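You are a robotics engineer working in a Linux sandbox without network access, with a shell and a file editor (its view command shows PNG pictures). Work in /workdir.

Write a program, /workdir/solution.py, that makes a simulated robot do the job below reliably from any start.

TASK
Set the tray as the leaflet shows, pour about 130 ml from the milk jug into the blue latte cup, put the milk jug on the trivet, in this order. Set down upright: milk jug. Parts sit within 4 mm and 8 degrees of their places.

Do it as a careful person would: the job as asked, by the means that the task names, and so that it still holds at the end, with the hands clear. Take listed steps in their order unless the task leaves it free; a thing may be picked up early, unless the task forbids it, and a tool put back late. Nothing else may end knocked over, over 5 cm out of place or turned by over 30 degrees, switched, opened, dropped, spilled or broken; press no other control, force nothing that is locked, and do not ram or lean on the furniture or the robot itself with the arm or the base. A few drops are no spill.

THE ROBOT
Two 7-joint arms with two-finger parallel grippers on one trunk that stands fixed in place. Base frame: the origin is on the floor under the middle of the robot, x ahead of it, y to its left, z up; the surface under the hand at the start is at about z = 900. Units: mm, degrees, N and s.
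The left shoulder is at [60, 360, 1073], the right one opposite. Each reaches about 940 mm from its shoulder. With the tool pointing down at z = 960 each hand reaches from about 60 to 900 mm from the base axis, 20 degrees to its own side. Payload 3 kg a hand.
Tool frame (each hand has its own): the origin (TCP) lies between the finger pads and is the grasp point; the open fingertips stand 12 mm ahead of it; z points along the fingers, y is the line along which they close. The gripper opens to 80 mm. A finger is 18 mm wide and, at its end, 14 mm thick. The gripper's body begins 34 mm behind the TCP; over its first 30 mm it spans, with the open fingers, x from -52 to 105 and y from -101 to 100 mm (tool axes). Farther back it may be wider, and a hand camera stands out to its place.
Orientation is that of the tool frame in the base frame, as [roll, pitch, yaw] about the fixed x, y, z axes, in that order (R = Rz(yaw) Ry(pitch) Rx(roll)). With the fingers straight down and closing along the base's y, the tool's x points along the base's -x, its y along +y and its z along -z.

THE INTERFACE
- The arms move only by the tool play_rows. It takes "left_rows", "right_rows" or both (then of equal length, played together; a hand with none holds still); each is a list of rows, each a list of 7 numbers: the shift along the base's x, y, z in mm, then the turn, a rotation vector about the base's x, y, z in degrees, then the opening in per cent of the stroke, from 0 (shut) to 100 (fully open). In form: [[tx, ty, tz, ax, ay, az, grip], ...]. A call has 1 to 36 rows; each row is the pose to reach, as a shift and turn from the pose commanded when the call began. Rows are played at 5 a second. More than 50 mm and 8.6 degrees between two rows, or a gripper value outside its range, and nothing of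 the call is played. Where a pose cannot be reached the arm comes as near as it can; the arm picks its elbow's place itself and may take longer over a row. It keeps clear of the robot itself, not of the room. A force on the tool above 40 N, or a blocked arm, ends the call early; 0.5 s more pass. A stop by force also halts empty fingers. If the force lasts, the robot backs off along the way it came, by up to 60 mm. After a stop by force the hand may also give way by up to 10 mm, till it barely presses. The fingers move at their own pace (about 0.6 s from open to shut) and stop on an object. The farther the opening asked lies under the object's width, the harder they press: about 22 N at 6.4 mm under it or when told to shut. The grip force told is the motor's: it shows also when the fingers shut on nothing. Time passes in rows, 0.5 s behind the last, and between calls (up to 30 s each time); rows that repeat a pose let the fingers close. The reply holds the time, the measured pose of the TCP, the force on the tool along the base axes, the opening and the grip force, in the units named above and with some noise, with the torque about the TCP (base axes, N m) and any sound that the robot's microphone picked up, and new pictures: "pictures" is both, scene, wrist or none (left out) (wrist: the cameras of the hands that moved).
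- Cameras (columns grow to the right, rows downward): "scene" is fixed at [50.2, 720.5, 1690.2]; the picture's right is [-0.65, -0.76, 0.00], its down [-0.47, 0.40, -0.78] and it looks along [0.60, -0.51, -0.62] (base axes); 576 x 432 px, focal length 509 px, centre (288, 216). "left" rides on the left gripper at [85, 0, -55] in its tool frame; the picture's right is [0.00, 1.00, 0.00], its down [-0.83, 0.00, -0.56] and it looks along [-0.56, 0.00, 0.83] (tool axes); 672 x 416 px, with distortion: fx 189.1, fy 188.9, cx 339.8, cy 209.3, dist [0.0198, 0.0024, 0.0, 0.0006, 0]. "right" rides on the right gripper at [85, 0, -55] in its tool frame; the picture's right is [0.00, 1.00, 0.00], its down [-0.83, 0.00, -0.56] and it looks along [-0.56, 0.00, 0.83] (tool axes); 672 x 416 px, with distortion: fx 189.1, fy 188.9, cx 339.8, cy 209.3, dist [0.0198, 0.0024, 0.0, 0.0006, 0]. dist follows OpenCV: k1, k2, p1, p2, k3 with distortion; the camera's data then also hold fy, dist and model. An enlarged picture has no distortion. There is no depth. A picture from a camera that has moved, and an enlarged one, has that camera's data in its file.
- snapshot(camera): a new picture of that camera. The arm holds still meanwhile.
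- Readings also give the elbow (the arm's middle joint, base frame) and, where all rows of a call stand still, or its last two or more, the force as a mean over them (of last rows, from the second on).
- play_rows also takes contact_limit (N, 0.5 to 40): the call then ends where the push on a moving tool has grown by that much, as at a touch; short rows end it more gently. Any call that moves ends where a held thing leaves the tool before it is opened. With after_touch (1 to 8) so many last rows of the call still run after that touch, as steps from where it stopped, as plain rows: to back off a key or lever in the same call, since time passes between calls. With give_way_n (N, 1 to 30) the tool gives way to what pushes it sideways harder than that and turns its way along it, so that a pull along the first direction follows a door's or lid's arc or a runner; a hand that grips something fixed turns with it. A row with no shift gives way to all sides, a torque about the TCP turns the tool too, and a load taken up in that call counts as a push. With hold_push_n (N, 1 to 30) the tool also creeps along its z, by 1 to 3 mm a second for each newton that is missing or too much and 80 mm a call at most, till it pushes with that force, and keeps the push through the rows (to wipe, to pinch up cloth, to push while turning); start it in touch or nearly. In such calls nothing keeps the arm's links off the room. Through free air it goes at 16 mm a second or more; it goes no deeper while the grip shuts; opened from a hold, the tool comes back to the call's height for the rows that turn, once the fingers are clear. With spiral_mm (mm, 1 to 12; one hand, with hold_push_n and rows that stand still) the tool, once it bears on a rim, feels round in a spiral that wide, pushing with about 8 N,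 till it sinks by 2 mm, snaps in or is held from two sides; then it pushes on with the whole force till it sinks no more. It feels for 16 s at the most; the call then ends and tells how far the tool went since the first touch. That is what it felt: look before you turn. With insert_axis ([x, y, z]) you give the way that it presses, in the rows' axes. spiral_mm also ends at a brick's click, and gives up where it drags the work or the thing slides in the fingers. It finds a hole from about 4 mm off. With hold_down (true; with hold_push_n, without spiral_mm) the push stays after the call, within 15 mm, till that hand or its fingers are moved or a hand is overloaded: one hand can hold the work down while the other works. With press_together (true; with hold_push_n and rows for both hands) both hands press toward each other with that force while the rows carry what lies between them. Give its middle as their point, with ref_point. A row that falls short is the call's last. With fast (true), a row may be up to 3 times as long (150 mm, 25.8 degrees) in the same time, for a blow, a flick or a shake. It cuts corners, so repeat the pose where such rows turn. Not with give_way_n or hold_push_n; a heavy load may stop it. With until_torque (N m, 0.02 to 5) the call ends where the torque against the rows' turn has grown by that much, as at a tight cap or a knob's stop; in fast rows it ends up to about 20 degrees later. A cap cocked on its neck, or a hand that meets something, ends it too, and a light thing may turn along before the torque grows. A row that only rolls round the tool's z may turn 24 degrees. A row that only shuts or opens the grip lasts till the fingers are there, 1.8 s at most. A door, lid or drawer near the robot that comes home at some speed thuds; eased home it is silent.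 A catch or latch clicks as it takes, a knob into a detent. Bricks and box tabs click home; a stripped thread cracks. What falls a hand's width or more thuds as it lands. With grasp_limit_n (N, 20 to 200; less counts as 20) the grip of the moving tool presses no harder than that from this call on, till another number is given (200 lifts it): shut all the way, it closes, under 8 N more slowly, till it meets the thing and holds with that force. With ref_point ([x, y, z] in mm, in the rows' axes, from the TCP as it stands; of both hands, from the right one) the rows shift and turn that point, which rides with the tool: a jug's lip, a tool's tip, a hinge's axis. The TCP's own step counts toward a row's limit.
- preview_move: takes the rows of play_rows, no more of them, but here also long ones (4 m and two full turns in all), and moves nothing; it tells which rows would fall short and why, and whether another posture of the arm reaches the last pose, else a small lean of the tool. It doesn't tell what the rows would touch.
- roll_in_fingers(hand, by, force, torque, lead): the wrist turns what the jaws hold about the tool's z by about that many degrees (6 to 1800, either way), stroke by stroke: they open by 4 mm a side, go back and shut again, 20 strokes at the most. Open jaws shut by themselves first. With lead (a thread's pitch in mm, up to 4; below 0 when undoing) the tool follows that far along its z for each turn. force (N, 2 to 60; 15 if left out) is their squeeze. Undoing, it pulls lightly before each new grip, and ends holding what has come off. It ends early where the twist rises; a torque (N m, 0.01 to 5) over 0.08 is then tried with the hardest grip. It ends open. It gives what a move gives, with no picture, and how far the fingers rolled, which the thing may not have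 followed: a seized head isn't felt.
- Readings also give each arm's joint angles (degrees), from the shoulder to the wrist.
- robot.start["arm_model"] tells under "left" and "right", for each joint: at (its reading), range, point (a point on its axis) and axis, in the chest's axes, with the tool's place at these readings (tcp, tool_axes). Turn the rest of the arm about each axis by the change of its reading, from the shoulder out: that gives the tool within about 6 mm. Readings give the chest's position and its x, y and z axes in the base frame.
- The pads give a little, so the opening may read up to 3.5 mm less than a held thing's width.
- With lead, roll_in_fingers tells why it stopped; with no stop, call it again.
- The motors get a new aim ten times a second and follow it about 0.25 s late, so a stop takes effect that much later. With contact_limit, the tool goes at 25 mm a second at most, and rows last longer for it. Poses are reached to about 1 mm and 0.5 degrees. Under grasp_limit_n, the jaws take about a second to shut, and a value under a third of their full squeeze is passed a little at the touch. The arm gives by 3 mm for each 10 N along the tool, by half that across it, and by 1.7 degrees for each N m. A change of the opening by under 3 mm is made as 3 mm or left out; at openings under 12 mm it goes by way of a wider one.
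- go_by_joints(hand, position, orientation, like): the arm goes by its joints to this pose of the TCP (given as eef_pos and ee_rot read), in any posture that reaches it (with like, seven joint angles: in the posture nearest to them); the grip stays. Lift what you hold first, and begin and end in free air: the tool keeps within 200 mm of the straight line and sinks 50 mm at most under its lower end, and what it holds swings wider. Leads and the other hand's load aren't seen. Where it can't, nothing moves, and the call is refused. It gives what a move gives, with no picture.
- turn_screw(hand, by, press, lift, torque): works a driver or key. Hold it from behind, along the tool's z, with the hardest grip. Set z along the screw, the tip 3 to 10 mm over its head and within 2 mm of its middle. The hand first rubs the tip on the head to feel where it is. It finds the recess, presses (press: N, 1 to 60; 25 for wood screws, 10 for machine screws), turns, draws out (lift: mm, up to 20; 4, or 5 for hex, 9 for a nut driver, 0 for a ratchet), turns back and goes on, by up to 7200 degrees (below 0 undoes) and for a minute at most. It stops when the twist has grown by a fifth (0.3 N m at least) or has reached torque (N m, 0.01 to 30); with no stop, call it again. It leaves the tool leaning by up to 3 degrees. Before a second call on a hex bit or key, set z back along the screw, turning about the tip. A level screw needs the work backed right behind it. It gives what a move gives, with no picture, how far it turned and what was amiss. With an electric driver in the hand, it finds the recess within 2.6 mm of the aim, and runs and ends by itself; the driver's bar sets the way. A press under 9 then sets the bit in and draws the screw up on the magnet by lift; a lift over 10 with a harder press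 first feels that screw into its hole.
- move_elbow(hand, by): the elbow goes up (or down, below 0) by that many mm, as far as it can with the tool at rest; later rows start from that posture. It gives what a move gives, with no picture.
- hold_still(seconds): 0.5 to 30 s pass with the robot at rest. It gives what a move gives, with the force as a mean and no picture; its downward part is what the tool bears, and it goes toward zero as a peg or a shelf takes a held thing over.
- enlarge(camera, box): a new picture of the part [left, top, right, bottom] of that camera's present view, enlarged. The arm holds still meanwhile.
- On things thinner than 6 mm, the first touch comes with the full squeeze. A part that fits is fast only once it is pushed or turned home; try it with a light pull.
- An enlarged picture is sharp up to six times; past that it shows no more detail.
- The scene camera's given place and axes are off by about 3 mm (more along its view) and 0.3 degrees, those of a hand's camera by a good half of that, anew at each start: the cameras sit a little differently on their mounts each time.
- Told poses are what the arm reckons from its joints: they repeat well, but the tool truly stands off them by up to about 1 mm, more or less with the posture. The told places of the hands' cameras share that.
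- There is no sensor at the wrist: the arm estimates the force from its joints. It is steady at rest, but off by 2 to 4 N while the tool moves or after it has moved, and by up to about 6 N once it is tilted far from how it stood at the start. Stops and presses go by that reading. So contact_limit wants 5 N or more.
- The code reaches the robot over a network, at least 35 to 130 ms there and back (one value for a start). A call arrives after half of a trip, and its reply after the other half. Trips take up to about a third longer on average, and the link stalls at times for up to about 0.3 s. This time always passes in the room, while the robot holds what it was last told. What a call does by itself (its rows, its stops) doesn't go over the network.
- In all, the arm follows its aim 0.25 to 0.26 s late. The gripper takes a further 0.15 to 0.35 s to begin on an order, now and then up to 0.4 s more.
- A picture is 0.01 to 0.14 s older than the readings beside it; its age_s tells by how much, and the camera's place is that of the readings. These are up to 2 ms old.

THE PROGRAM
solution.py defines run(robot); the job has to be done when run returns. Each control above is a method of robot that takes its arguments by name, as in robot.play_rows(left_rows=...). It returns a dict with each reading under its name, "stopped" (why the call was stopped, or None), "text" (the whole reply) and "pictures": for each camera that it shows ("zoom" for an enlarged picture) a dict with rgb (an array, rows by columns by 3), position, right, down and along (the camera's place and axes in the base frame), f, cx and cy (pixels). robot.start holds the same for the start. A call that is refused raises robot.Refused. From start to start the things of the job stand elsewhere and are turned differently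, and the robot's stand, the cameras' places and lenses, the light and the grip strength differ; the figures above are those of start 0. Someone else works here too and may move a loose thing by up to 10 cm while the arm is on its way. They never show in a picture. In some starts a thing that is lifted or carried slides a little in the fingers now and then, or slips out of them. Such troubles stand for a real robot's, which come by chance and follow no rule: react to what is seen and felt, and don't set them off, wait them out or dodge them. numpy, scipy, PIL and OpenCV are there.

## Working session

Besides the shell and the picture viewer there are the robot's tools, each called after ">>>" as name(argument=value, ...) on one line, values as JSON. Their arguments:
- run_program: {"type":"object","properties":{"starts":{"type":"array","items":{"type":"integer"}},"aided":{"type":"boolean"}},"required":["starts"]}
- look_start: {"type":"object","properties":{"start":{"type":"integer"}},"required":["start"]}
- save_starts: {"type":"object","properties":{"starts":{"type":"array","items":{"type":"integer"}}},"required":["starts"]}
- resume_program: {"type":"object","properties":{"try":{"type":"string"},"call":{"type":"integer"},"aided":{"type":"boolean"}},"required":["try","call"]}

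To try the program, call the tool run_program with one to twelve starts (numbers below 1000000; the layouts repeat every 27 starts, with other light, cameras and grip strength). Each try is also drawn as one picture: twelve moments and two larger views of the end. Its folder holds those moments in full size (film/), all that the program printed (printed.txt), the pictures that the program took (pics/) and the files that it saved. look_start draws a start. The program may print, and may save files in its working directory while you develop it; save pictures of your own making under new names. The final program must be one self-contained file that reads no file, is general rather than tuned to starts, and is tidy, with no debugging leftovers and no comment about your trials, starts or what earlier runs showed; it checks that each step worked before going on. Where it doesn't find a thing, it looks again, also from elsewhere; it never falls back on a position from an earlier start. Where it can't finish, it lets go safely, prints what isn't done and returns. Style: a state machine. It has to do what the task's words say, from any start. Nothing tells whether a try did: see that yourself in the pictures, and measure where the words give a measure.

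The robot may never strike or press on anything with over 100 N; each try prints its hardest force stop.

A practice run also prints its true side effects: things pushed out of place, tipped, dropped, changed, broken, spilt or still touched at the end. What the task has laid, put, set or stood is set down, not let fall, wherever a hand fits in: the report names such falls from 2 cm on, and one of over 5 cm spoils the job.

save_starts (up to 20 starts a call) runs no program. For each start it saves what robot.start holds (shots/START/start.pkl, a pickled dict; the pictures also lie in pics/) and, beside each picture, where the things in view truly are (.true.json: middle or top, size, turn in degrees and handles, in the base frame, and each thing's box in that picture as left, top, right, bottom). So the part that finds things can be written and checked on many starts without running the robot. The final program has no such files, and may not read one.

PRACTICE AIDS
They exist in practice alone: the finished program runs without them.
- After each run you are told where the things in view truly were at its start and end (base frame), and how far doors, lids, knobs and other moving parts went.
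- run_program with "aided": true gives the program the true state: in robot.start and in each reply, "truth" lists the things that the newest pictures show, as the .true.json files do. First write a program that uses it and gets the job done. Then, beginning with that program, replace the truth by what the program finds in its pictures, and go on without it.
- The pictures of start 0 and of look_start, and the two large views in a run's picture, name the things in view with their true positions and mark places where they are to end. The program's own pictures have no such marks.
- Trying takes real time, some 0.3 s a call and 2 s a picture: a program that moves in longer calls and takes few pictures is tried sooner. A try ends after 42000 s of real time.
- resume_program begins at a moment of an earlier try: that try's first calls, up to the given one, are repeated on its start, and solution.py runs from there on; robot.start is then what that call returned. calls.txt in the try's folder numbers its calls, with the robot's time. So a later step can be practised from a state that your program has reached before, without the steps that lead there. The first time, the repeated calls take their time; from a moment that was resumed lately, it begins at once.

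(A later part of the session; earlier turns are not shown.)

```bash
cd /workdir && ls && wc -l src/*.py && ls runs | tail -8
```

```text
__pycache__
dev
pics
runs
shots
solution.py
src
src_ctx3
start0
tmp
    7 src/00_head.py
  207 src/10_geometry.py
  265 src/20_arm.py
  126 src/30_things.py
  115 src/40_views.py
  221 src/50_fit.py
   65 src/55_looks.py
  151 src/60_scout.py
  407 src/70_errands.py
  131 src/80_pour.py
  172 src/90_service.py
 1867 total
013_start5
013_start6
013_start7
013_start8
013_start9
014_start0
015_start0
016_start0
```

```bash
cd /workdir && cat src/00_head.py src/10_geometry.py src/20_arm.py
```

```text
"""Latte service: sets the tray as the leaflet shows, pours the milk and puts the jug on the trivet."""

import cv2
import numpy as np
from scipy.spatial.transform import Rotation


# ---------------------------------------------------------------- geometry

UP = np.array([0.0, 0.0, 1.0])
DOWN = np.diag([-1.0, 1.0, -1.0])


def vec(*values):
    return np.array(values if len(values) > 1 else values[0], float)


def squared(v):
    return np.einsum("...i,...i", v, v)


def length(v):
    return np.sqrt(squared(v))


def unit(v):
    return v / np.maximum(length(v), 1e-9)[..., None]


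def wrapped(angle, period=360.0):
    return (angle + period / 2) % period - period / 2


def bearing(v):
    return np.degrees(np.arctan2(v[..., 1], v[..., 0]))


def frame(position=(0, 0, 0), axes=np.eye(3)):
    """Poses are 4 x 4 matrices; all helpers also take stacks of them."""
    position = np.asarray(position, float)
    pose = np.zeros(np.broadcast_shapes(position.shape[:-1], axes.shape[:-2]) + (4, 4))
    pose[..., :3, :3], pose[..., :3, 3], pose[..., 3, 3] = axes, position, 1.0
    return pose


def shift(x=0.0, y=0.0, z=0.0):
    return frame(np.stack(np.broadcast_arrays(x, y, z), -1))


def turn(rotation_vector):
    v = np.array(rotation_vector, float)
    axes = Rotation.from_rotvec(v.reshape(-1, 3), degrees=True).as_matrix()
    return frame(axes=axes.reshape(v.shape + (3,)))


def rx(angle):
    return turn(np.multiply.outer(angle, (1, 0, 0)))


def ry(angle):
    return turn(np.multiply.outer(angle, (0, 1, 0)))


def rz(angle):
    return turn(np.multiply.outer(angle, (0, 0, 1)))


def about(point, motion):
    """The motion, made about that point instead of the origin."""
    return frame(point) @ motion @ frame(-np.asarray(point, float))


def place_of(pose):
    return pose[..., :3, 3]


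def yaw_of(pose):
    return bearing(pose[..., :3, 0])


def tilt_of(pose):
    return np.degrees(np.arccos(np.clip(pose[..., 2, 2], -1, 1)))


def inverse(pose):
    return np.linalg.inv(pose)


def apply(pose, points):
    return points @ np.swapaxes(pose[..., :3, :3], -1, -2) + pose[..., None, :3, 3]


def at(pose, x=0.0, y=0.0, z=0.0):
    return place_of(pose @ shift(x, y, z))


def turn_between(a, b):
    """The rotation vector, in base axes, that takes the axes of a to those of b."""
    change = b[..., :3, :3] @ np.swapaxes(a[..., :3, :3], -1, -2)
    return Rotation.from_matrix(change.reshape(-1, 3, 3)).as_rotvec(degrees=True).reshape(change.shape[:-1])


def near(a, b, millimetres, degrees):
    return length(place_of(a) - place_of(b)) <= millimetres and length(turn_between(a, b)) <= degrees


def lean_and_spin(pose):
    """Splits a pose's rotation into turn(lean) @ rz(spin)."""
    lean = unit(np.cross(UP, pose[..., :3, 2])) * tilt_of(pose)[..., None]
    return lean, yaw_of(turn(-lean) @ pose)


def upright(pose):
    return frame(place_of(pose)) @ rz(lean_and_spin(pose)[1])


def glide(a, b, count, long_way=False):
    """Poses on the way from a to b. Lean and spin blend apart, so what is upright stays so."""
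    (lean_a, spin_a), (lean_b, spin_b) = lean_and_spin(a), lean_and_spin(b)
    spin = wrapped(spin_b - spin_a)
    if long_way:
        spin = spin - 360 * np.sign(spin)
    part = np.arange(1, count + 1) / count

    def blend(first, last):
        return first[..., None, :] + (last - first)[..., None, :] * part[:, None]

    return (frame(blend(place_of(a), place_of(b))) @ turn(blend(lean_a, lean_b))
            @ rz(np.asarray(spin_a)[..., None] + np.asarray(spin)[..., None] * part))


def grid(*choices):
    """Every combination of the choices, as one flat array for each."""
    return [g.ravel().astype(float) for g in np.meshgrid(*choices, indexing="ij")]


def cheapest(costs, count):
    """The indices of the lowest finite costs."""
    order = np.argsort(costs)[:count]
    return order[np.isfinite(costs[order])]


def square(middle, half):
    """The corners of a level square."""
    return middle + np.stack(grid((-half, half), (-half, half), (0,)), -1)


def hand_axes(heading=0.0, tilt=0.0, roll=0.0):
    """Fingers down, then leant toward the heading; at roll 0 the camera trails the fingers."""
    return rz(heading) @ ry(-np.asarray(tilt)) @ frame(axes=DOWN) @ rz(roll)


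class Solid:
    """A box or a cylinder that the hands keep clear of, by a margin."""

    def __init__(self, pose, half, is_round, margin=0.0):
        self.pose, self.half, self.is_round, self.margin = pose, vec(half), is_round, margin

    def placed(self, pose, margin=0.0):
        return Solid(pose @ self.pose, self.half, self.is_round, self.margin + margin)

    def gap(self, points):
        local = (points - place_of(self.pose)) @ self.pose[:3, :3]
        x, y, z = np.moveaxis(np.abs(local) - self.half, -1, 0)
        if self.is_round:
            x, y = np.hypot(local[..., 0], local[..., 1]) - self.half[0], np.minimum(z, 0)
        outside = np.sqrt(np.maximum(x, 0) ** 2 + np.maximum(y, 0) ** 2 + np.maximum(z, 0) ** 2)
        return outside + np.minimum(np.maximum(np.maximum(x, y), z), 0) - self.margin

    def blocks(self, eye, points):
        """Whether the solid stands between the eye and each point."""
        start = (eye - place_of(self.pose)) @ self.pose[:3, :3]
        ray = (points - eye) @ self.pose[:3, :3] + 1e-9
        crossings = np.stack([(-self.half - start) / ray, (self.half - start) / ray])
        enter, leave = crossings.min(0).max(-1), crossings.max(0).min(-1)
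        if self.is_round:
            flat = (ray[..., :2] ** 2).sum(-1)
            nearest = -ray[..., :2] @ start[:2] / flat
            chord = np.sqrt(np.maximum(nearest ** 2 + (self.half[0] ** 2 - start[:2] @ start[:2]) / flat, 0))
            enter, leave = np.maximum(enter, nearest - chord), np.minimum(leave, nearest + chord)
        return np.maximum(enter, 0) < np.minimum(leave, 0.995)

    def skin(self, spacing=24.0):
        """Points spread over the surface."""
        steps = [np.linspace(-h, h, int(2 * h / spacing) + 2) for h in self.half]
        if self.is_round:
            angle, z = grid(np.linspace(0, 2 * np.pi, int(7 * self.half[0] / spacing) + 6), steps[2])
            points = np.stack([self.half[0] * np.cos(angle), self.half[0] * np.sin(angle), z], -1)
        else:
            points = np.stack(grid(*steps), -1)
            points = points[(np.abs(points) > self.half - 1e-6).any(1)]
        return apply(self.pose, points)


def box(x, y, z, margin=0.0):
    span = vec(x, y, z)
    return Solid(frame(span.mean(1)), np.abs(span[:, 1] - span[:, 0]) / 2, False, margin)


def disc(radius, z, margin=0.0):
    return Solid(shift(z=np.mean(z)), (radius, radius, (z[1] - z[0]) / 2), True, margin)


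def rod(a, b, radius, margin=0.0):
    a, b = vec(a), vec(b)
    along = unit(b - a)
    lean = unit(np.cross(UP, along)) * np.degrees(np.arccos(along[2]))
    return Solid(frame((a + b) / 2) @ turn(lean), (radius, radius, length(b - a) / 2), True, margin)


def clearance(solids, points, radius=0.0):
    """The least gap between the solids and each set of points (or of balls with that radius)."""
    gaps = [(solid.gap(points) - radius).min(-1) for solid in solids]
    return np.min(gaps, 0) if gaps else np.full(points.shape[:-2], np.inf)
# ---------------------------------------------------------------- arms

FULL_OPENING = 80.0
FINGERTIP = 12.5
PAD_MIDDLE = 4.0
EMPTY = frame(axes=DOWN)
HAND_BODY = np.concatenate([solid.skin() for solid in (
    box((-20, 20), (-101, 101), (-34, -56)),
    box((-30, 30), (-101, 101), (-56, -112)),
    box((-52, -30), (-18, 18), (-45, -80)),
    box((30, 105), (-18, 18), (-45, -80)),
    disc(50, (-230, -112)),
    box((-25, 25), (-95, -50), (-115, -160)))])
LINK_RADIUS = 66.0
READY_JOINTS = (0, -20, 0, 108, 0, 88, 0)


class Trouble(Exception):
    """A step did not go as it should."""


class Lost(Trouble):
    """A thing is not where it was."""

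    def __init__(self, name):
        super().__init__(f"the {name} is not where it was")
        self.name = name


class Stopped(Trouble):
    """The robot cut a move short."""


def hand_skin(opening):
    """Points on the hand, in the tool frame."""
    x, side, z = grid((-9, 9), (-1, 1), (FINGERTIP, -4.5, -22))
    inner = np.stack([x, side * opening / 2, z], -1)
    outer = np.stack([x, side * (opening / 2 + np.where(z < -10, 25, 14)), z], -1)
    return np.concatenate([inner, outer, HAND_BODY])


def crowding(solids, points, radius=0.0):
    """Grows as a way passes a solid closer than its ends do, and is infinite if it runs into one."""
    cost = 0.0
    for solid in solids:
        if solid.gap(points.mean(1)).min() > length(np.ptp(points[0], axis=0)) + radius:
            continue
        gaps = solid.gap(points).min(1) - radius
        ends = min(gaps[0], gaps[-1]) - 1.5
        if gaps.min() < min(0, ends):
            return np.inf
        cost += 0.05 * max(0, min(15, ends) - gaps.min())
    return cost


class Kinematics:
    """Foretells the joint angles along a path: the arm moves its joints as little as it can."""

    def __init__(self, start, side):
        model = start["arm_model"][side]
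        chest = frame(start["chest position"], vec(start["chest axes"]).T)
        self.zero, self.limits = vec(model["at"]), vec(model["range"]).T
        self.points = apply(chest, vec(model["point"]))
        self.axes = unit(vec(model["axis"]) @ chest[:3, :3].T)
        self.tool = chest @ frame(model["tcp"], vec(model["tool_axes"]).T)
        self.cross = np.cross(np.eye(3), self.axes[:, None, :])

    def forward(self, joints):
        """The tool poses, and the points and axes of the joints, for a stack of joint angles."""
        angle = np.radians(joints - self.zero)[..., None, None]
        turns = np.eye(3) + np.sin(angle) * self.cross + (1 - np.cos(angle)) * (self.cross @ self.cross)
        points, axes = np.empty((2, len(joints), 7, 3))
        rotation, offset = np.eye(3), np.zeros(3)
        for i in range(7):
            points[:, i], axes[:, i] = rotation @ self.points[i] + offset, rotation @ self.axes[i]
            rotation = rotation @ turns[:, i]
            offset = points[:, i] - rotation @ self.points[i]
        return frame(offset, rotation) @ self.tool, points, axes

    def track(self, joints, paths):
        """The joint angles along each path, and how much the worst posture on it strains the arm."""
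        joints = np.array(np.broadcast_to(joints, (len(paths), 7)))
        history, strain = [], np.zeros(len(paths))
        for goal in np.swapaxes(paths, 0, 1):
            for _ in range(3):
                pose, points, axes = self.forward(joints)
                twist = np.cross(pose[:, :3, :3], goal[:, :3, :3], axis=1).sum(2) / 2
                error = np.concatenate([(place_of(goal) - place_of(pose)) / 300, twist], 1)
                rates = np.concatenate([np.cross(axes, place_of(pose)[:, None] - points) / 300, axes], 2)
                pull = np.linalg.solve(np.swapaxes(rates, 1, 2) @ rates + 1e-3 * np.eye(6), error[..., None])
                joints = joints + np.clip(np.degrees(rates @ pull)[..., 0], -25, 25)
            history.append(joints)
            strain = np.maximum(strain, self.strain(joints) + np.where(length(error) > 0.006, np.inf, 0))
        return np.stack(history, 1), strain

    def strain(self, joints):
        """Grows toward a joint's limit, a stretched elbow and a straight wrist."""
        low, high = self.limits
        room = np.concatenate([joints - low - 5, high - joints - 5, 2 * (joints[:, [3]] - 38), joints[:, [5]] - 12], 1)
        return np.where(room.min(1) < 0, np.inf, (np.maximum(1 - room / 25, 0) ** 2).sum(1))

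    def rate(self, joints, goals, in_hand=EMPTY):
        """What it costs to bring the tool from these joint angles to each goal, and the joint angles there."""
        joints = np.broadcast_to(joints, (len(goals), 7))
        starts = self.forward(joints)[0]
        costs, ends = [], []
        for long_way in (False, True):
            paths = glide(starts @ in_hand, goals @ in_hand, 14, long_way) @ inverse(in_hand)[..., None, :, :]
            history, strain = self.track(joints, paths)
            costs.append(strain + np.abs(history[:, -1] - joints).max(1) / 600)
            ends.append(history[:, -1])
        return np.min(costs, 0), np.array(ends)[np.argmin(costs, 0), np.arange(len(goals))]

    def links(self, joints):
        """The middles of balls that cover the forearm and the wrist."""
        points = self.forward(joints)[1]
        part = np.linspace(0, 1, 6)[:, None]
        return points[:, [3]] * (1 - part) + points[:, [4]] * part


class Stance:
    """An arm's posture and load, as they are or as they would be."""

    def __init__(self, kinematics, joints, pose, opening, held=None, in_hand=EMPTY):
        self.kinematics, self.joints, self.pose, self.in_hand = kinematics, joints, pose, in_hand
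        load = [apply(in_hand, solid.skin(16)) for solid in SHAPES.get(held, ())]
        self.skin = np.concatenate([hand_skin(opening)] + load)

    def along(self, path):
        """The joint angles along a path, and the strain on it."""
        history, strain = self.kinematics.track(self.joints, np.array(path)[None])
        return history[0], strain[0]

    def crowding(self, path, history, solids):
        links = self.kinematics.links(np.concatenate([[self.joints], history]))
        return (crowding(solids, links, LINK_RADIUS)
                + crowding(solids, apply(np.concatenate([[self.pose], path]), self.skin)))

    def route(self, goal, solids):
        """A low, free way to the goal: up or back, across and down. None if there is none."""
        a, b = self.pose @ self.in_hand, goal @ self.in_hand
        rise, back_a, back_b = grid((0, 15, 30, 55, 95, 150, 230, 320), (0, 100, 220), (0, 100, 220))
        height = min(a[2, 3], b[2, 3]) + rise

        def corner(end, back):
            inward = unit(self.kinematics.points[0, :2] - end[:2, 3])
            return shift(back * inward[0], back * inward[1], np.maximum(height - end[2, 3], 0)) @ end

        first, second = corner(a, back_a), corner(b, back_b)
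        paths = np.concatenate([np.concatenate(
            [glide(a, first, 6), glide(first, second, 24, long_way), glide(second, b, 6)], 1)
            for long_way in (False, True)]) @ inverse(self.in_hand)
        history, strain = self.kinematics.track(self.joints, paths)
        detour = np.tile(rise / 1000 + (back_a + back_b) / 1500, 2)
        costs = strain + detour + np.abs(history[:, -1] - self.joints).max(1) / 600
        best, least = None, np.inf
        for i in np.argsort(costs):
            if costs[i] >= least:
                break
            cost = costs[i] + self.crowding(paths[i], history[i], solids)
            if cost < least:
                best, least = paths[i], cost
        return best


class Link:
    """Calls the robot and keeps its newest readings."""

    def __init__(self, robot):
        self.robot, self.readings = robot, dict(robot.start)

    def call(self, name, **arguments):
        try:
            reply = getattr(self.robot, name)(**arguments)
        except self.robot.Refused as refusal:
            raise Trouble(f"{name} was refused: {refusal}") from None
        self.readings.update(reply)
        return reply


class Arm:
    def __init__(self, link, side):
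        self.link, self.side = link, side
        self.kinematics = Kinematics(link.readings, side)
        self.asked_opening = min(self.opening, FULL_OPENING)
        self.held, self.in_hand = None, EMPTY
        self.camera = Camera(self, link.readings["pictures"][side])

    def reading(self, name):
        return self.link.readings[f"{self.side}_{name}"]

    @property
    def pose(self):
        axes = Rotation.from_euler("xyz", self.reading("ee_rot"), degrees=True).as_matrix()
        return frame(self.reading("eef_pos"), axes)

    @property
    def joints(self):
        return vec(self.reading("joint angles"))

    @property
    def opening(self):
        return self.reading("opening")

    @property
    def stance(self):
        opening = max(self.asked_opening if not self.held else 0, self.opening)
        return Stance(self.kinematics, self.joints, self.pose, opening, self.held, self.in_hand)

    def solids(self):
        """This arm as an obstacle to the other."""
        pose, points, _ = self.kinematics.forward(self.joints[None])
        elbow, wrist = points[0, 3], points[0, 4]
        hand = box((-55, 105), (-101, 101), (-260, FINGERTIP))
        return [hand.placed(pose[0], 25), rod(elbow, wrist + 60 * unit(wrist - elbow), 80, 25),
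                rod(points[0, 0], elbow, 80, 25)]

    def play(self, poses, **options):
        """Plays one call. Returns why it was stopped, if it was."""
        now = self.pose
        grip = np.full((len(poses), 1), 100 * self.asked_opening / FULL_OPENING)
        rows = np.concatenate([place_of(poses) - place_of(now), turn_between(now, poses), grip], 1)
        return self.link.call("play_rows", **{f"{self.side}_rows": rows.round(3).tolist()}, **options)["stopped"]

    def set_opening(self, opening, rows=2):
        self.asked_opening = float(np.clip(opening, 0, FULL_OPENING))
        self.play(np.array([self.pose] * rows))

    def follow(self, path, pace=1.0, touch=None):
        """Moves the tool along the poses, easing in and out. Returns whether it ended at a touch."""
        path = np.concatenate([[self.pose], np.reshape(path, (-1, 4, 4))])
        steps, turns = np.diff(place_of(path), axis=0), turn_between(path[:-1], path[1:])
        rows = np.maximum(np.maximum(length(steps) / 36, length(turns) / 6.2) / pace, 1e-6)
        clock = np.concatenate([[0], np.cumsum(rows)])
        calls = int(np.ceil(clock[-1] / 34))
        count = int(np.ceil(clock[-1] / calls))
        part = np.arange(1, count + 1) / count
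        if touch is None:
            part = 0.4 * part + 0.6 * part ** 2 * (3 - 2 * part)
        for call in range(calls):
            index = np.interp((call + part) * clock[-1] / calls, clock, np.arange(len(path)))
            before = np.minimum(index.astype(int), len(steps) - 1)
            share = (index - before)[:, None]
            poses = frame(place_of(path[before]) + share * steps[before],
                          (turn(share * turns[before]) @ path[before])[:, :3, :3])
            stopped = self.play(poses, **({"contact_limit": touch} if touch else {}))
            if stopped and touch:
                return True
            if stopped:
                raise Stopped(f"the {self.side} arm was stopped: {stopped}")
            if not near(self.pose, poses[-1], 8, 4):
                raise Trouble(f"the {self.side} arm fell short")
        return False

    def settle_at(self, pose, pace=0.5):
        """Goes to a near pose, and once more if it stands off."""
        self.follow(pose, pace)
        if not near(self.pose, pose, 0.6, 1):
            self.follow(pose, pace)

    def relax(self):
        """Brings the arm back to its easiest posture, with the tool where it is."""
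        if np.abs(self.joints - READY_JOINTS).max() > 20:
            self.link.call("go_by_joints", hand=self.side, position=self.reading("eef_pos"),
                           orientation=self.reading("ee_rot"), like=list(READY_JOINTS))
```

```bash
cd /workdir && cat src/30_things.py src/40_views.py src/60_scout.py
```

```text
# ---------------------------------------------------------------- the things

TRAY, TRIVET, MACHINE = "serving board", "trivet", "espresso machine"
SAUCER, CUP, JUG, SPOON = "latte saucer", "blue latte cup", "milk jug", "latte spoon"
BISCUIT_DISH, BISCUIT, SUGAR_DISH, SUGAR = "biscuit dish", "almond biscuit", "sugar dish", "sugar lump"

COUNTER_TOP = 900.0
BOARD_TOP = COUNTER_TOP + 9.5
WORKTOP = box((-2000, 2000), (-2000, 2000), (0, BOARD_TOP))

# A thing's frame has its origin under the middle of its foot, z up and x toward its handle.
SHAPES = {
    TRAY: [box((-165, 165), (-95, 95), (0, 16), 0.5)],
    TRIVET: [disc(56, (0, 8), 1)],
    SAUCER: [disc(70, (15, 21), 3), disc(50, (7, 15), 3), disc(30, (0, 7), 3)],
    BISCUIT_DISH: [disc(29, (11, 22), 0.5), disc(23, (0, 11), 0.5)],
    SUGAR_DISH: [disc(24, (10, 19), 0.5), disc(18, (0, 10), 0.5)],
    BISCUIT: [disc(16.5, (0, 19), 3)],
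    SUGAR: [box((-8, 8), (-8, 8), (0, 16), 3)],
    SPOON: [box((-60, 60), (-11, 11), (0, 8), 4)],
    CUP: [disc(50, (25, 65), 3), disc(40, (0, 25), 3), box((45, 85), (-6, 6), (15, 60), 3)],
    JUG: [disc(44, (0, 70), 3), disc(42, (70, 110), 3),
          box((41, 75), (-9, 9), (28, 104), 3), box((-58, -41), (-9, 9), (95, 110), 3)],
}

# Measured from the spot under the machine's power button: its body, its drip tray, its filter handle,
# the things along the wall, and the room that the leaflet leans in.
FURNITURE = [
    box((-18, 400), (-178, 92), (0, 560), 15),
    box((-57, 0), (-178, 92), (0, 61), 8),
    rod((-105, -65, 193), (0, -94, 208), 14, 20),
    box((85, 400), (-900, -178), (0, 150), 10),
    box((0, 330), (70, 600), (-200, 0)).placed(shift(x=-400) @ ry(-54), 8),
    box((-210, 400), (70, 600), (0, 268), 8),
]
# Till the machine is found, the hands stay high and near the robot.
UNSEEN = [box((730, 2000), (-2000, 2000), (0, 1500)), box((300, 2000), (-2000, 2000), (0, COUNTER_TOP + 280))]

# The leaflet's steps and then the jug: what each goes on, its place there, and the turn after which it looks the same.
PLACES = {
    SAUCER: (TRAY, shift(-78, 0, 11), 0),
    BISCUIT_DISH: (TRAY, shift(48, 34, 11), 0),
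    BISCUIT: (BISCUIT_DISH, shift(z=8), 0),
    SUGAR_DISH: (TRAY, shift(122, 34, 11), 0),
    SUGAR: (SUGAR_DISH, shift(z=8), 90),
    SPOON: (TRAY, shift(80, -52, 11), 360),
    CUP: (SAUCER, shift(z=8) @ rz(180), 360),
    JUG: (TRIVET, shift(z=8), 0),
}
PARKING = {"left": shift(330, 400, 1270) @ EMPTY, "right": shift(330, -400, 1270) @ EMPTY}


class Room:
    """Where the things are believed to be, and the ways between them."""

    def __init__(self, arms):
        self.arms, self.poses, self.machine = arms, {}, None

    def other(self, arm):
        return self.arms[arm is self.arms[0]]

    def holder(self, name):
        return next((arm for arm in self.arms if arm.held == name), None)

    def pose(self, name):
        arm = self.holder(name)
        return arm.pose @ arm.in_hand if arm else self.poses[name]

    def goal(self, name):
        base, place, _ = PLACES[name]
        return frame(place_of(self.poses[base])) @ rz(yaw_of(self.poses[TRAY])) @ place

    def offset(self, name):
        """How far a thing is from its place: sideways and upward in mm, turned and tilted in degrees."""
        pose, period = inverse(self.goal(name)) @ self.pose(name), PLACES[name][2]
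        middle = at(pose, *LOOKS[name].middle) - LOOKS[name].middle
        turned = abs(wrapped(lean_and_spin(pose)[1], period)) if period else 0.0
        return vec(length(middle[:2]), abs(middle[2]), turned, tilt_of(pose))

    def riders(self, name):
        """What stands in its place on the thing, or on that in turn."""
        parts = [part for part, (base, _, _) in PLACES.items() if base == name and {base, part} <= set(self.poses)
                 and not self.holder(part) and self.offset(part)[0] < 12]
        return parts + [rider for part in parts for rider in self.riders(part)]

    def note(self, name, pose):
        """Takes in a sighting. What stands on the thing has moved with it."""
        if name in self.poses:
            old = self.poses[name]
            motion = pose @ inverse(old) if name == TRAY else frame(place_of(pose) - place_of(old))
            for part in self.riders(name):
                self.poses[part] = motion @ self.poses[part]
        self.poses[name] = pose
        arm = self.holder(name)
        if arm:
            arm.in_hand = inverse(arm.pose) @ pose

    def top(self, name):
        return place_of(self.pose(name))[2] + max(place_of(solid.pose)[2] + solid.half[2] for solid in SHAPES[name])

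    def things(self, without=()):
        return [solid.placed(self.pose(name)) for name in self.poses if name not in without for solid in SHAPES[name]]

    def furniture(self):
        return UNSEEN if self.machine is None else [solid.placed(self.machine) for solid in FURNITURE]

    def solids(self, without=()):
        return [WORKTOP] + self.furniture() + self.things(without)

    def obstacles(self, arm):
        return self.solids([arm.held]) + self.other(arm).solids()

    def move(self, arm, goals, pace=1.0):
        """Moves the tool to the first of the goals that has a free way. Returns whether one had."""
        for goal in goals:
            way = arm.stance.route(goal, self.obstacles(arm))
            if way is not None:
                arm.follow(way, pace)
                return True
        return False

    def park(self, arm):
        if not near(arm.pose, PARKING[arm.side], 10, 5):
            if not self.move(arm, [PARKING[arm.side]]):
                raise Trouble(f"the {arm.side} arm has no way out")
            arm.relax()
# ---------------------------------------------------------------- pictures

def camera_pose(picture):
    return frame(picture["position"], vec(picture["right"], picture["down"], picture["along"]).T)


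def hand_solids(opening):
    """What of a hand can hide things from its own camera, in the tool frame."""
    solids = [box((-25, 25), (-101, 101), (-34, -56))]
    for side in (-1, 1):
        inner = side * (opening / 2 - 1)
        solids += [box((-10, 10), (inner, inner + side * 16), (-5, FINGERTIP + 1)),
                   box((-12, 12), (inner, inner + side * 28), (-34, -5))]
    return solids


class View:
    """An enlarged picture from a hand's camera."""

    def __init__(self, picture, tool, opening, offset, white):
        self.rgb = np.asarray(picture["rgb"], np.float32) / np.float32(white)
        self.camera = frame(tool[:3, :3] @ offset) @ camera_pose(picture)
        self.eye = place_of(self.camera)
        self.focal, self.middle = picture["f"], vec(picture["cx"], picture["cy"]) - 0.5
        self.tool = tool
        self.blinds = [solid.placed(tool) for solid in hand_solids(opening)]
        self.blurred = {}

    def project(self, points):
        local = (points - self.eye) @ self.camera[:3, :3]
        return self.middle + self.focal * local[..., :2] / np.maximum(local[..., 2:], 1)

    def scale(self, points):
        """Pixels to the millimetre at the points."""
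        return self.focal / np.maximum((points - self.eye) @ self.camera[:3, 2], 1)

    def shows(self, points, solids=()):
        """Which of the points lie in the picture with nothing in front of them."""
        pixels = self.project(points)
        seen = ((pixels > 2) & (pixels < vec(self.rgb.shape[1::-1]) - 3)).all(-1)
        for solid in [*self.blinds, *solids]:
            seen &= ~solid.blocks(self.eye, points)
        return seen

    def colours(self, pixels, blur=1.0):
        blur = 2 ** (round(2 * np.log2(max(blur, 0.7))) / 2)
        if blur not in self.blurred:
            self.blurred[blur] = cv2.GaussianBlur(self.rgb, (0, 0), blur)
        count = pixels.size // 2
        where = np.resize(pixels.astype(np.float32), (count // 1024 + 1, 1024, 2))
        found = cv2.remap(self.blurred[blur], where, None, cv2.INTER_LINEAR, borderMode=cv2.BORDER_REPLICATE)
        return found.reshape(-1, 3)[:count].reshape(pixels.shape[:-1] + (3,))


class Camera:
    """The camera on one hand."""

    def __init__(self, arm, picture):
        self.arm = arm
        self.mount = inverse(arm.pose) @ camera_pose(picture)
        self.focal, self.middle = picture["f"], vec(picture["cx"], picture["cy"])
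        self.bulge = picture.get("dist", [0])[0]
        self.size = vec(np.shape(picture["rgb"])[1::-1])
        self.offset, self.white = np.zeros(3), np.ones(3)

    def pixels(self, points):
        local = apply(inverse(self.arm.pose @ self.mount), points)
        slopes = local[:, :2] / np.maximum(local[:, 2:], 1)
        return self.middle + self.focal * slopes * (1 + self.bulge * length(slopes)[:, None] ** 2)

    def faces(self, points):
        pixels = self.pixels(points)
        return (pixels.max(0) > 0).all() and (pixels.min(0) < self.size).all()

    def view(self, points):
        """A new picture, enlarged so that the points just fit in."""
        pixels = self.pixels(points)
        low, high = np.clip(pixels.min(0), 0, self.size), np.clip(pixels.max(0), 0, self.size)
        half = self.size / 2 * np.clip(((high - low) / self.size).max(), 1 / 6, 1)
        centre = np.clip((low + high) / 2, half, self.size - half)
        corners = np.concatenate([centre - half, centre + half]).round().astype(int)
        picture = self.arm.link.call("enlarge", camera=self.arm.side, box=corners.tolist())["pictures"]["zoom"]
        return View(picture, self.arm.pose, self.arm.opening, self.offset, self.white)

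    def calibrate(self, area, counter):
        """Takes the pale counter for white, and learns from the open fingers where the camera truly sits."""
        view = self.view(area)
        colours = view.colours(view.project(counter[view.shows(counter)]))
        self.white = self.white * np.median(colours[colours.sum(1) > np.percentile(colours.sum(1), 55)], 0)
        view = self.view(apply(self.arm.pose, np.stack(grid((-12, 12), (-68, 68), (-12, 18)), -1)))
        view.blinds = []
        starts = view.tool @ shift(*grid(*[(-3, 0, 3)] * 3))
        poses, borne = fit(OPEN_FINGERS, starts, [view], 1.5, vec(4, 4, 4, 0.01, 0.01, 0.01), drift=0)
        if borne.max() > 0.5:
            self.offset = self.offset - place_of(inverse(view.tool) @ poses[np.argmax(borne)])

    def stands(self, eye, points, solids):
        """Free tool poses, the easiest first, with the camera near the eye and the points clear of the fingers."""
        spin, heading, tilt, back, rise = grid(range(0, 360, 30), range(0, 360, 60), (0, 15, 30), (0, 70, 150), (0, 60))
        keep = (tilt > 0) | (heading == 0)
        inward = unit((self.arm.kinematics.points[0] - eye) * (1, 1, 0))
        axes = hand_axes(heading, tilt, spin + heading)[keep]
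        eyes = eye + back[keep, None] * inward + rise[keep, None] * UP
        tools = frame(eyes) @ axes @ frame(-place_of(self.mount))
        rays = (points - eyes[:, None]) @ axes[:, :3, :3]
        ahead = np.degrees(np.arctan2(-rays[..., 0], rays[..., 2]))
        aside = np.degrees(np.arcsin(unit(rays)[..., 1]))
        outside = np.maximum(np.maximum(-8 - ahead, ahead - 45), np.abs(aside) - 45).max(1)
        cost = np.maximum(outside, -6) / 12 + (back / 200 + rise / 200 + tilt / 150)[keep]
        best = np.argsort(cost)[:240]
        best = best[clearance(solids, apply(tools[best], hand_skin(FULL_OPENING))) > 8][:90]
        if len(best) == 0:
            return []
        cost = cost[best] + self.arm.kinematics.rate(self.arm.joints, tools[best])[0]
        return [tools[best[i]] for i in np.argsort(cost) if np.isfinite(cost[i])]
# ---------------------------------------------------------------- finding things

# Where the left camera stands, from what it looks at (the right one opposite), and how much wider it then searches.
VIEWPOINTS = [((-140, 195, 420), 1.0), ((-40, 170, 340), 1.4), ((-270, 190, 330), 1.9)]
LOOKOUTS = {"left": shift(400, 300, 1290) @ EMPTY, "right": shift(400, -120, 1290) @ EMPTY}
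SHOWS_WELL = 0.4


class Scout:
    """Finds the things with the cameras on the hands, and keeps the room up to date."""

    def __init__(self, room):
        self.room, self.arms = room, room.arms
        self.letdowns = []

    def survey(self):
        """Finds the tray, then what stands behind it, then what lies to its right."""
        room = self.room
        counter = np.stack(grid(range(300, 830, 8), range(-160, 500, 8), (COUNTER_TOP,)), -1)
        for arm in self.arms:
            arm.asked_opening = FULL_OPENING
            room.move(arm, [LOOKOUTS[arm.side]])
        for arm in self.arms:
            arm.camera.calibrate(counter, counter[(counter[:, 0] > 480) & (counter[:, 1] < 420)])
        if not self.spot(TRAY, [arm.camera.view(counter) for arm in self.arms], counter.mean(0), 400):
            self.find([TRAY], counter.mean(0), 300)
        tray = place_of(room.poses[TRAY])
        self.find([CUP, JUG, MACHINE], tray + (170, -10, 0), 190, stand_off=(-70, -30, 0))
        self.track(TRAY, self.arms)
        self.find([SAUCER, BISCUIT_DISH, SUGAR_DISH, SPOON, BISCUIT, SUGAR], tray + (30, -370, 9), 230)
        self.find([TRIVET], tray + (280, -270, 0), 150, stand_off=(-150, 0, 0))

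    def post(self, arm, eye, points):
        """Brings a hand's camera near the eye, to look at the points. Returns whether it got there."""
        return self.room.move(arm, arm.camera.stands(eye, points, self.room.obstacles(arm))[:6])

    def station(self, middle, half, eye):
        """Posts the free hands on both sides of a square, first the one that has to give way."""
        leftward = middle[1] > np.mean([place_of(arm.pose)[1] for arm in self.arms])
        for arm in self.arms if leftward else self.arms[::-1]:
            if not arm.held:
                side = 1 if arm.side == "left" else -1
                self.post(arm, middle + eye * (1, side, 1), square(middle, min(half, 170)))

    def views(self, points, arms):
        return [arm.camera.view(points) for arm in arms if arm.camera.faces(points)]

    def close_ups(self, name, pose, arms):
        skin = np.concatenate([solid.skin(30) for solid in SHAPES[name]])
        return self.views(apply(pose, skin + 14 * unit(skin - LOOKS[name].middle)), arms)

    def blinds(self, name):
        """What may hide the thing."""
        return self.room.things([name, PLACES.get(name, (None,))[0]])

    def find(self, names, middle, half, stand_off=(0, 0, 0)):
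        """Searches for things round the middle; those that don't show, further out and from elsewhere."""
        for eye, growth in VIEWPOINTS:
            self.station(middle + stand_off, half, vec(eye))
            reach = half * growth
            count = int(np.ceil(2 * reach / max(260, 7 * min(LOOKS[name].size for name in names))))
            steps = reach * ((2 * np.arange(count) + 1) / count - 1)
            views = [view for x, y in zip(*grid(steps, steps))
                     for view in self.views(square(middle + (x, y, 15), reach / count + 15), self.arms)]
            names = [name for name in names if not (
                self.spot_machine(growth) if name == MACHINE else self.spot(name, views, middle, reach))]
            if not names:
                return
        raise Trouble(f"can't find the {' or the '.join(names)}")

    def find_again(self, name):
        """Searches for a thing that is no longer where it was."""
        middle = place_of(self.room.poses[name]) * (1, 1, 0) + BOARD_TOP * UP
        self.letdowns.append((name, at(self.room.poses[name], *LOOKS[name].middle)))
        self.find([name], middle - 9 * UP * (not LOOKS[name].lean), 130)

    def review(self, names):
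        """Looks at things that stand together from above, and searches for those that have gone."""
        places = np.array([place_of(self.room.poses[name]) for name in names])
        self.station((places.min(0) + places.max(0)) / 2, 150, vec(VIEWPOINTS[0][0]))
        for name in names:
            if self.track(name, self.arms) is False:
                self.find_again(name)

    def credit(self, name, pose):
        """How likely it is that the thing lies there, for all else that is known."""
        room, middle = self.room, at(pose, *LOOKS[name].middle)[None]
        if middle[0, 2] < COUNTER_TOP + 3 or room.machine is not None and clearance(room.furniture()[:4], middle) < -10:
            return 0.0
        credit = 0.93 ** sum(what == name and length(where - middle[0]) < 10 for what, where in self.letdowns)
        if name in PLACES and PLACES[name][0] in room.poses and length(place_of(pose - room.goal(name))) > 12:
            others = room.things([name, *room.riders(name)])
            credit *= 0.7 if clearance(others, place_of(pose)[None] + 3 * UP) < -0.5 else 1.0
        return credit

    def spot(self, name, views, middle, half):
        """Looks for the thing in the views, then closely at the likeliest places. Returns whether it is there."""
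        look = LOOKS[name]
        found = [(merit * self.credit(name, pose), pose) for pose, merit in search(look, views, middle, half)]
        found.sort(key=lambda pair: -pair[0])
        best, most = None, SHOWS_WELL
        for merit, pose in found[:3]:
            if merit > max(0.25, 0.8 * found[0][0]):
                close_ups = self.close_ups(name, pose, self.arms)
                starts = jitter(pose, look, np.minimum(look.freedom[:3], 1.5), np.minimum(look.freedom[3:], 6), 20)
                pose, close_merit = identify(look, starts, close_ups, 2.0, self.blinds(name) if name == TRAY else ())
                merit = (merit + 2 * close_merit * self.credit(name, pose)) / 3
                if merit > most:
                    best, most = pose, merit
        if best is not None:
            self.room.note(name, face_up(best) if name == SUGAR else best)
        return best is not None

    def spot_machine(self, growth):
        """Looks for the machine's drip tray behind the tray, the cup and the jug."""
        room, look = self.room, LOOKS[MACHINE]
        behind = {TRAY: (305, 108, 0), CUP: (120, 56, 0), JUG: (133, 180, 0)}
        guess = np.median([place_of(room.poses[name]) + behind[name] for name in behind if name in room.poses], 0)
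        guess[2], reach = COUNTER_TOP, 42 * growth
        views = self.views(guess + np.stack(grid((-120, 50), (-230, 140), (0, 70)), -1), self.arms)
        starts = frame(guess) @ shift(*grid(np.arange(-reach, reach, 7), np.arange(-reach, reach, 10)))
        poses, borne = fit(look, starts, views, 3, vec(20, 20, 1.5, 0.1, 0.1, 1), room.things())
        best = np.argmax(borne - length(place_of(poses) - guess) / 600)
        if borne[best] > SHOWS_WELL:
            room.machine = poses[best]
        return borne[best] > SHOWS_WELL

    def track(self, name, arms, views=None):
        """Looks whether a thing is about where it is believed to be, and notes where just.

        Returns whether it is, or None if too little of it is in sight to tell.
        """
        look, belief, blinds = LOOKS[name], self.room.pose(name), self.blinds(name)
        views = [view for view in views or self.close_ups(name, belief, arms)
                 if look.in_sight(belief, view, blinds) > 0.2]
        if not views:
            return None
        loose = bool(look.lean or self.room.holder(name))
        close = vec(6, 6, 1.2, 5, 5, 6) if loose else vec(6, 6, 1.2, 0.4, 0.4, 3)
        far = close * (4, 4, 6, 3, 3, 3) if loose else close * (4, 4, 1, 1, 1, 4)
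        (pose, borne), (far_pose, far_borne) = [
            best_fit(look, jitter(belief, look, doubt[:3] / 3.5, doubt[3:] / 2, count), views, reach, doubt, blinds,
                     drift=len(views) > 1) for doubt, reach, count in ((close, 2.0, 12), (far, 3.5, 36))]
        if far_borne > borne + 0.06:
            pose, borne = far_pose, far_borne
        if borne < SHOWS_WELL:
            return False
        if len(look.spins) == 1:
            pose = pose @ rz(-lean_and_spin(inverse(belief) @ pose)[1])
        self.room.note(name, face_up(pose) if name == SUGAR and not self.room.holder(name) else pose)
        return True
```

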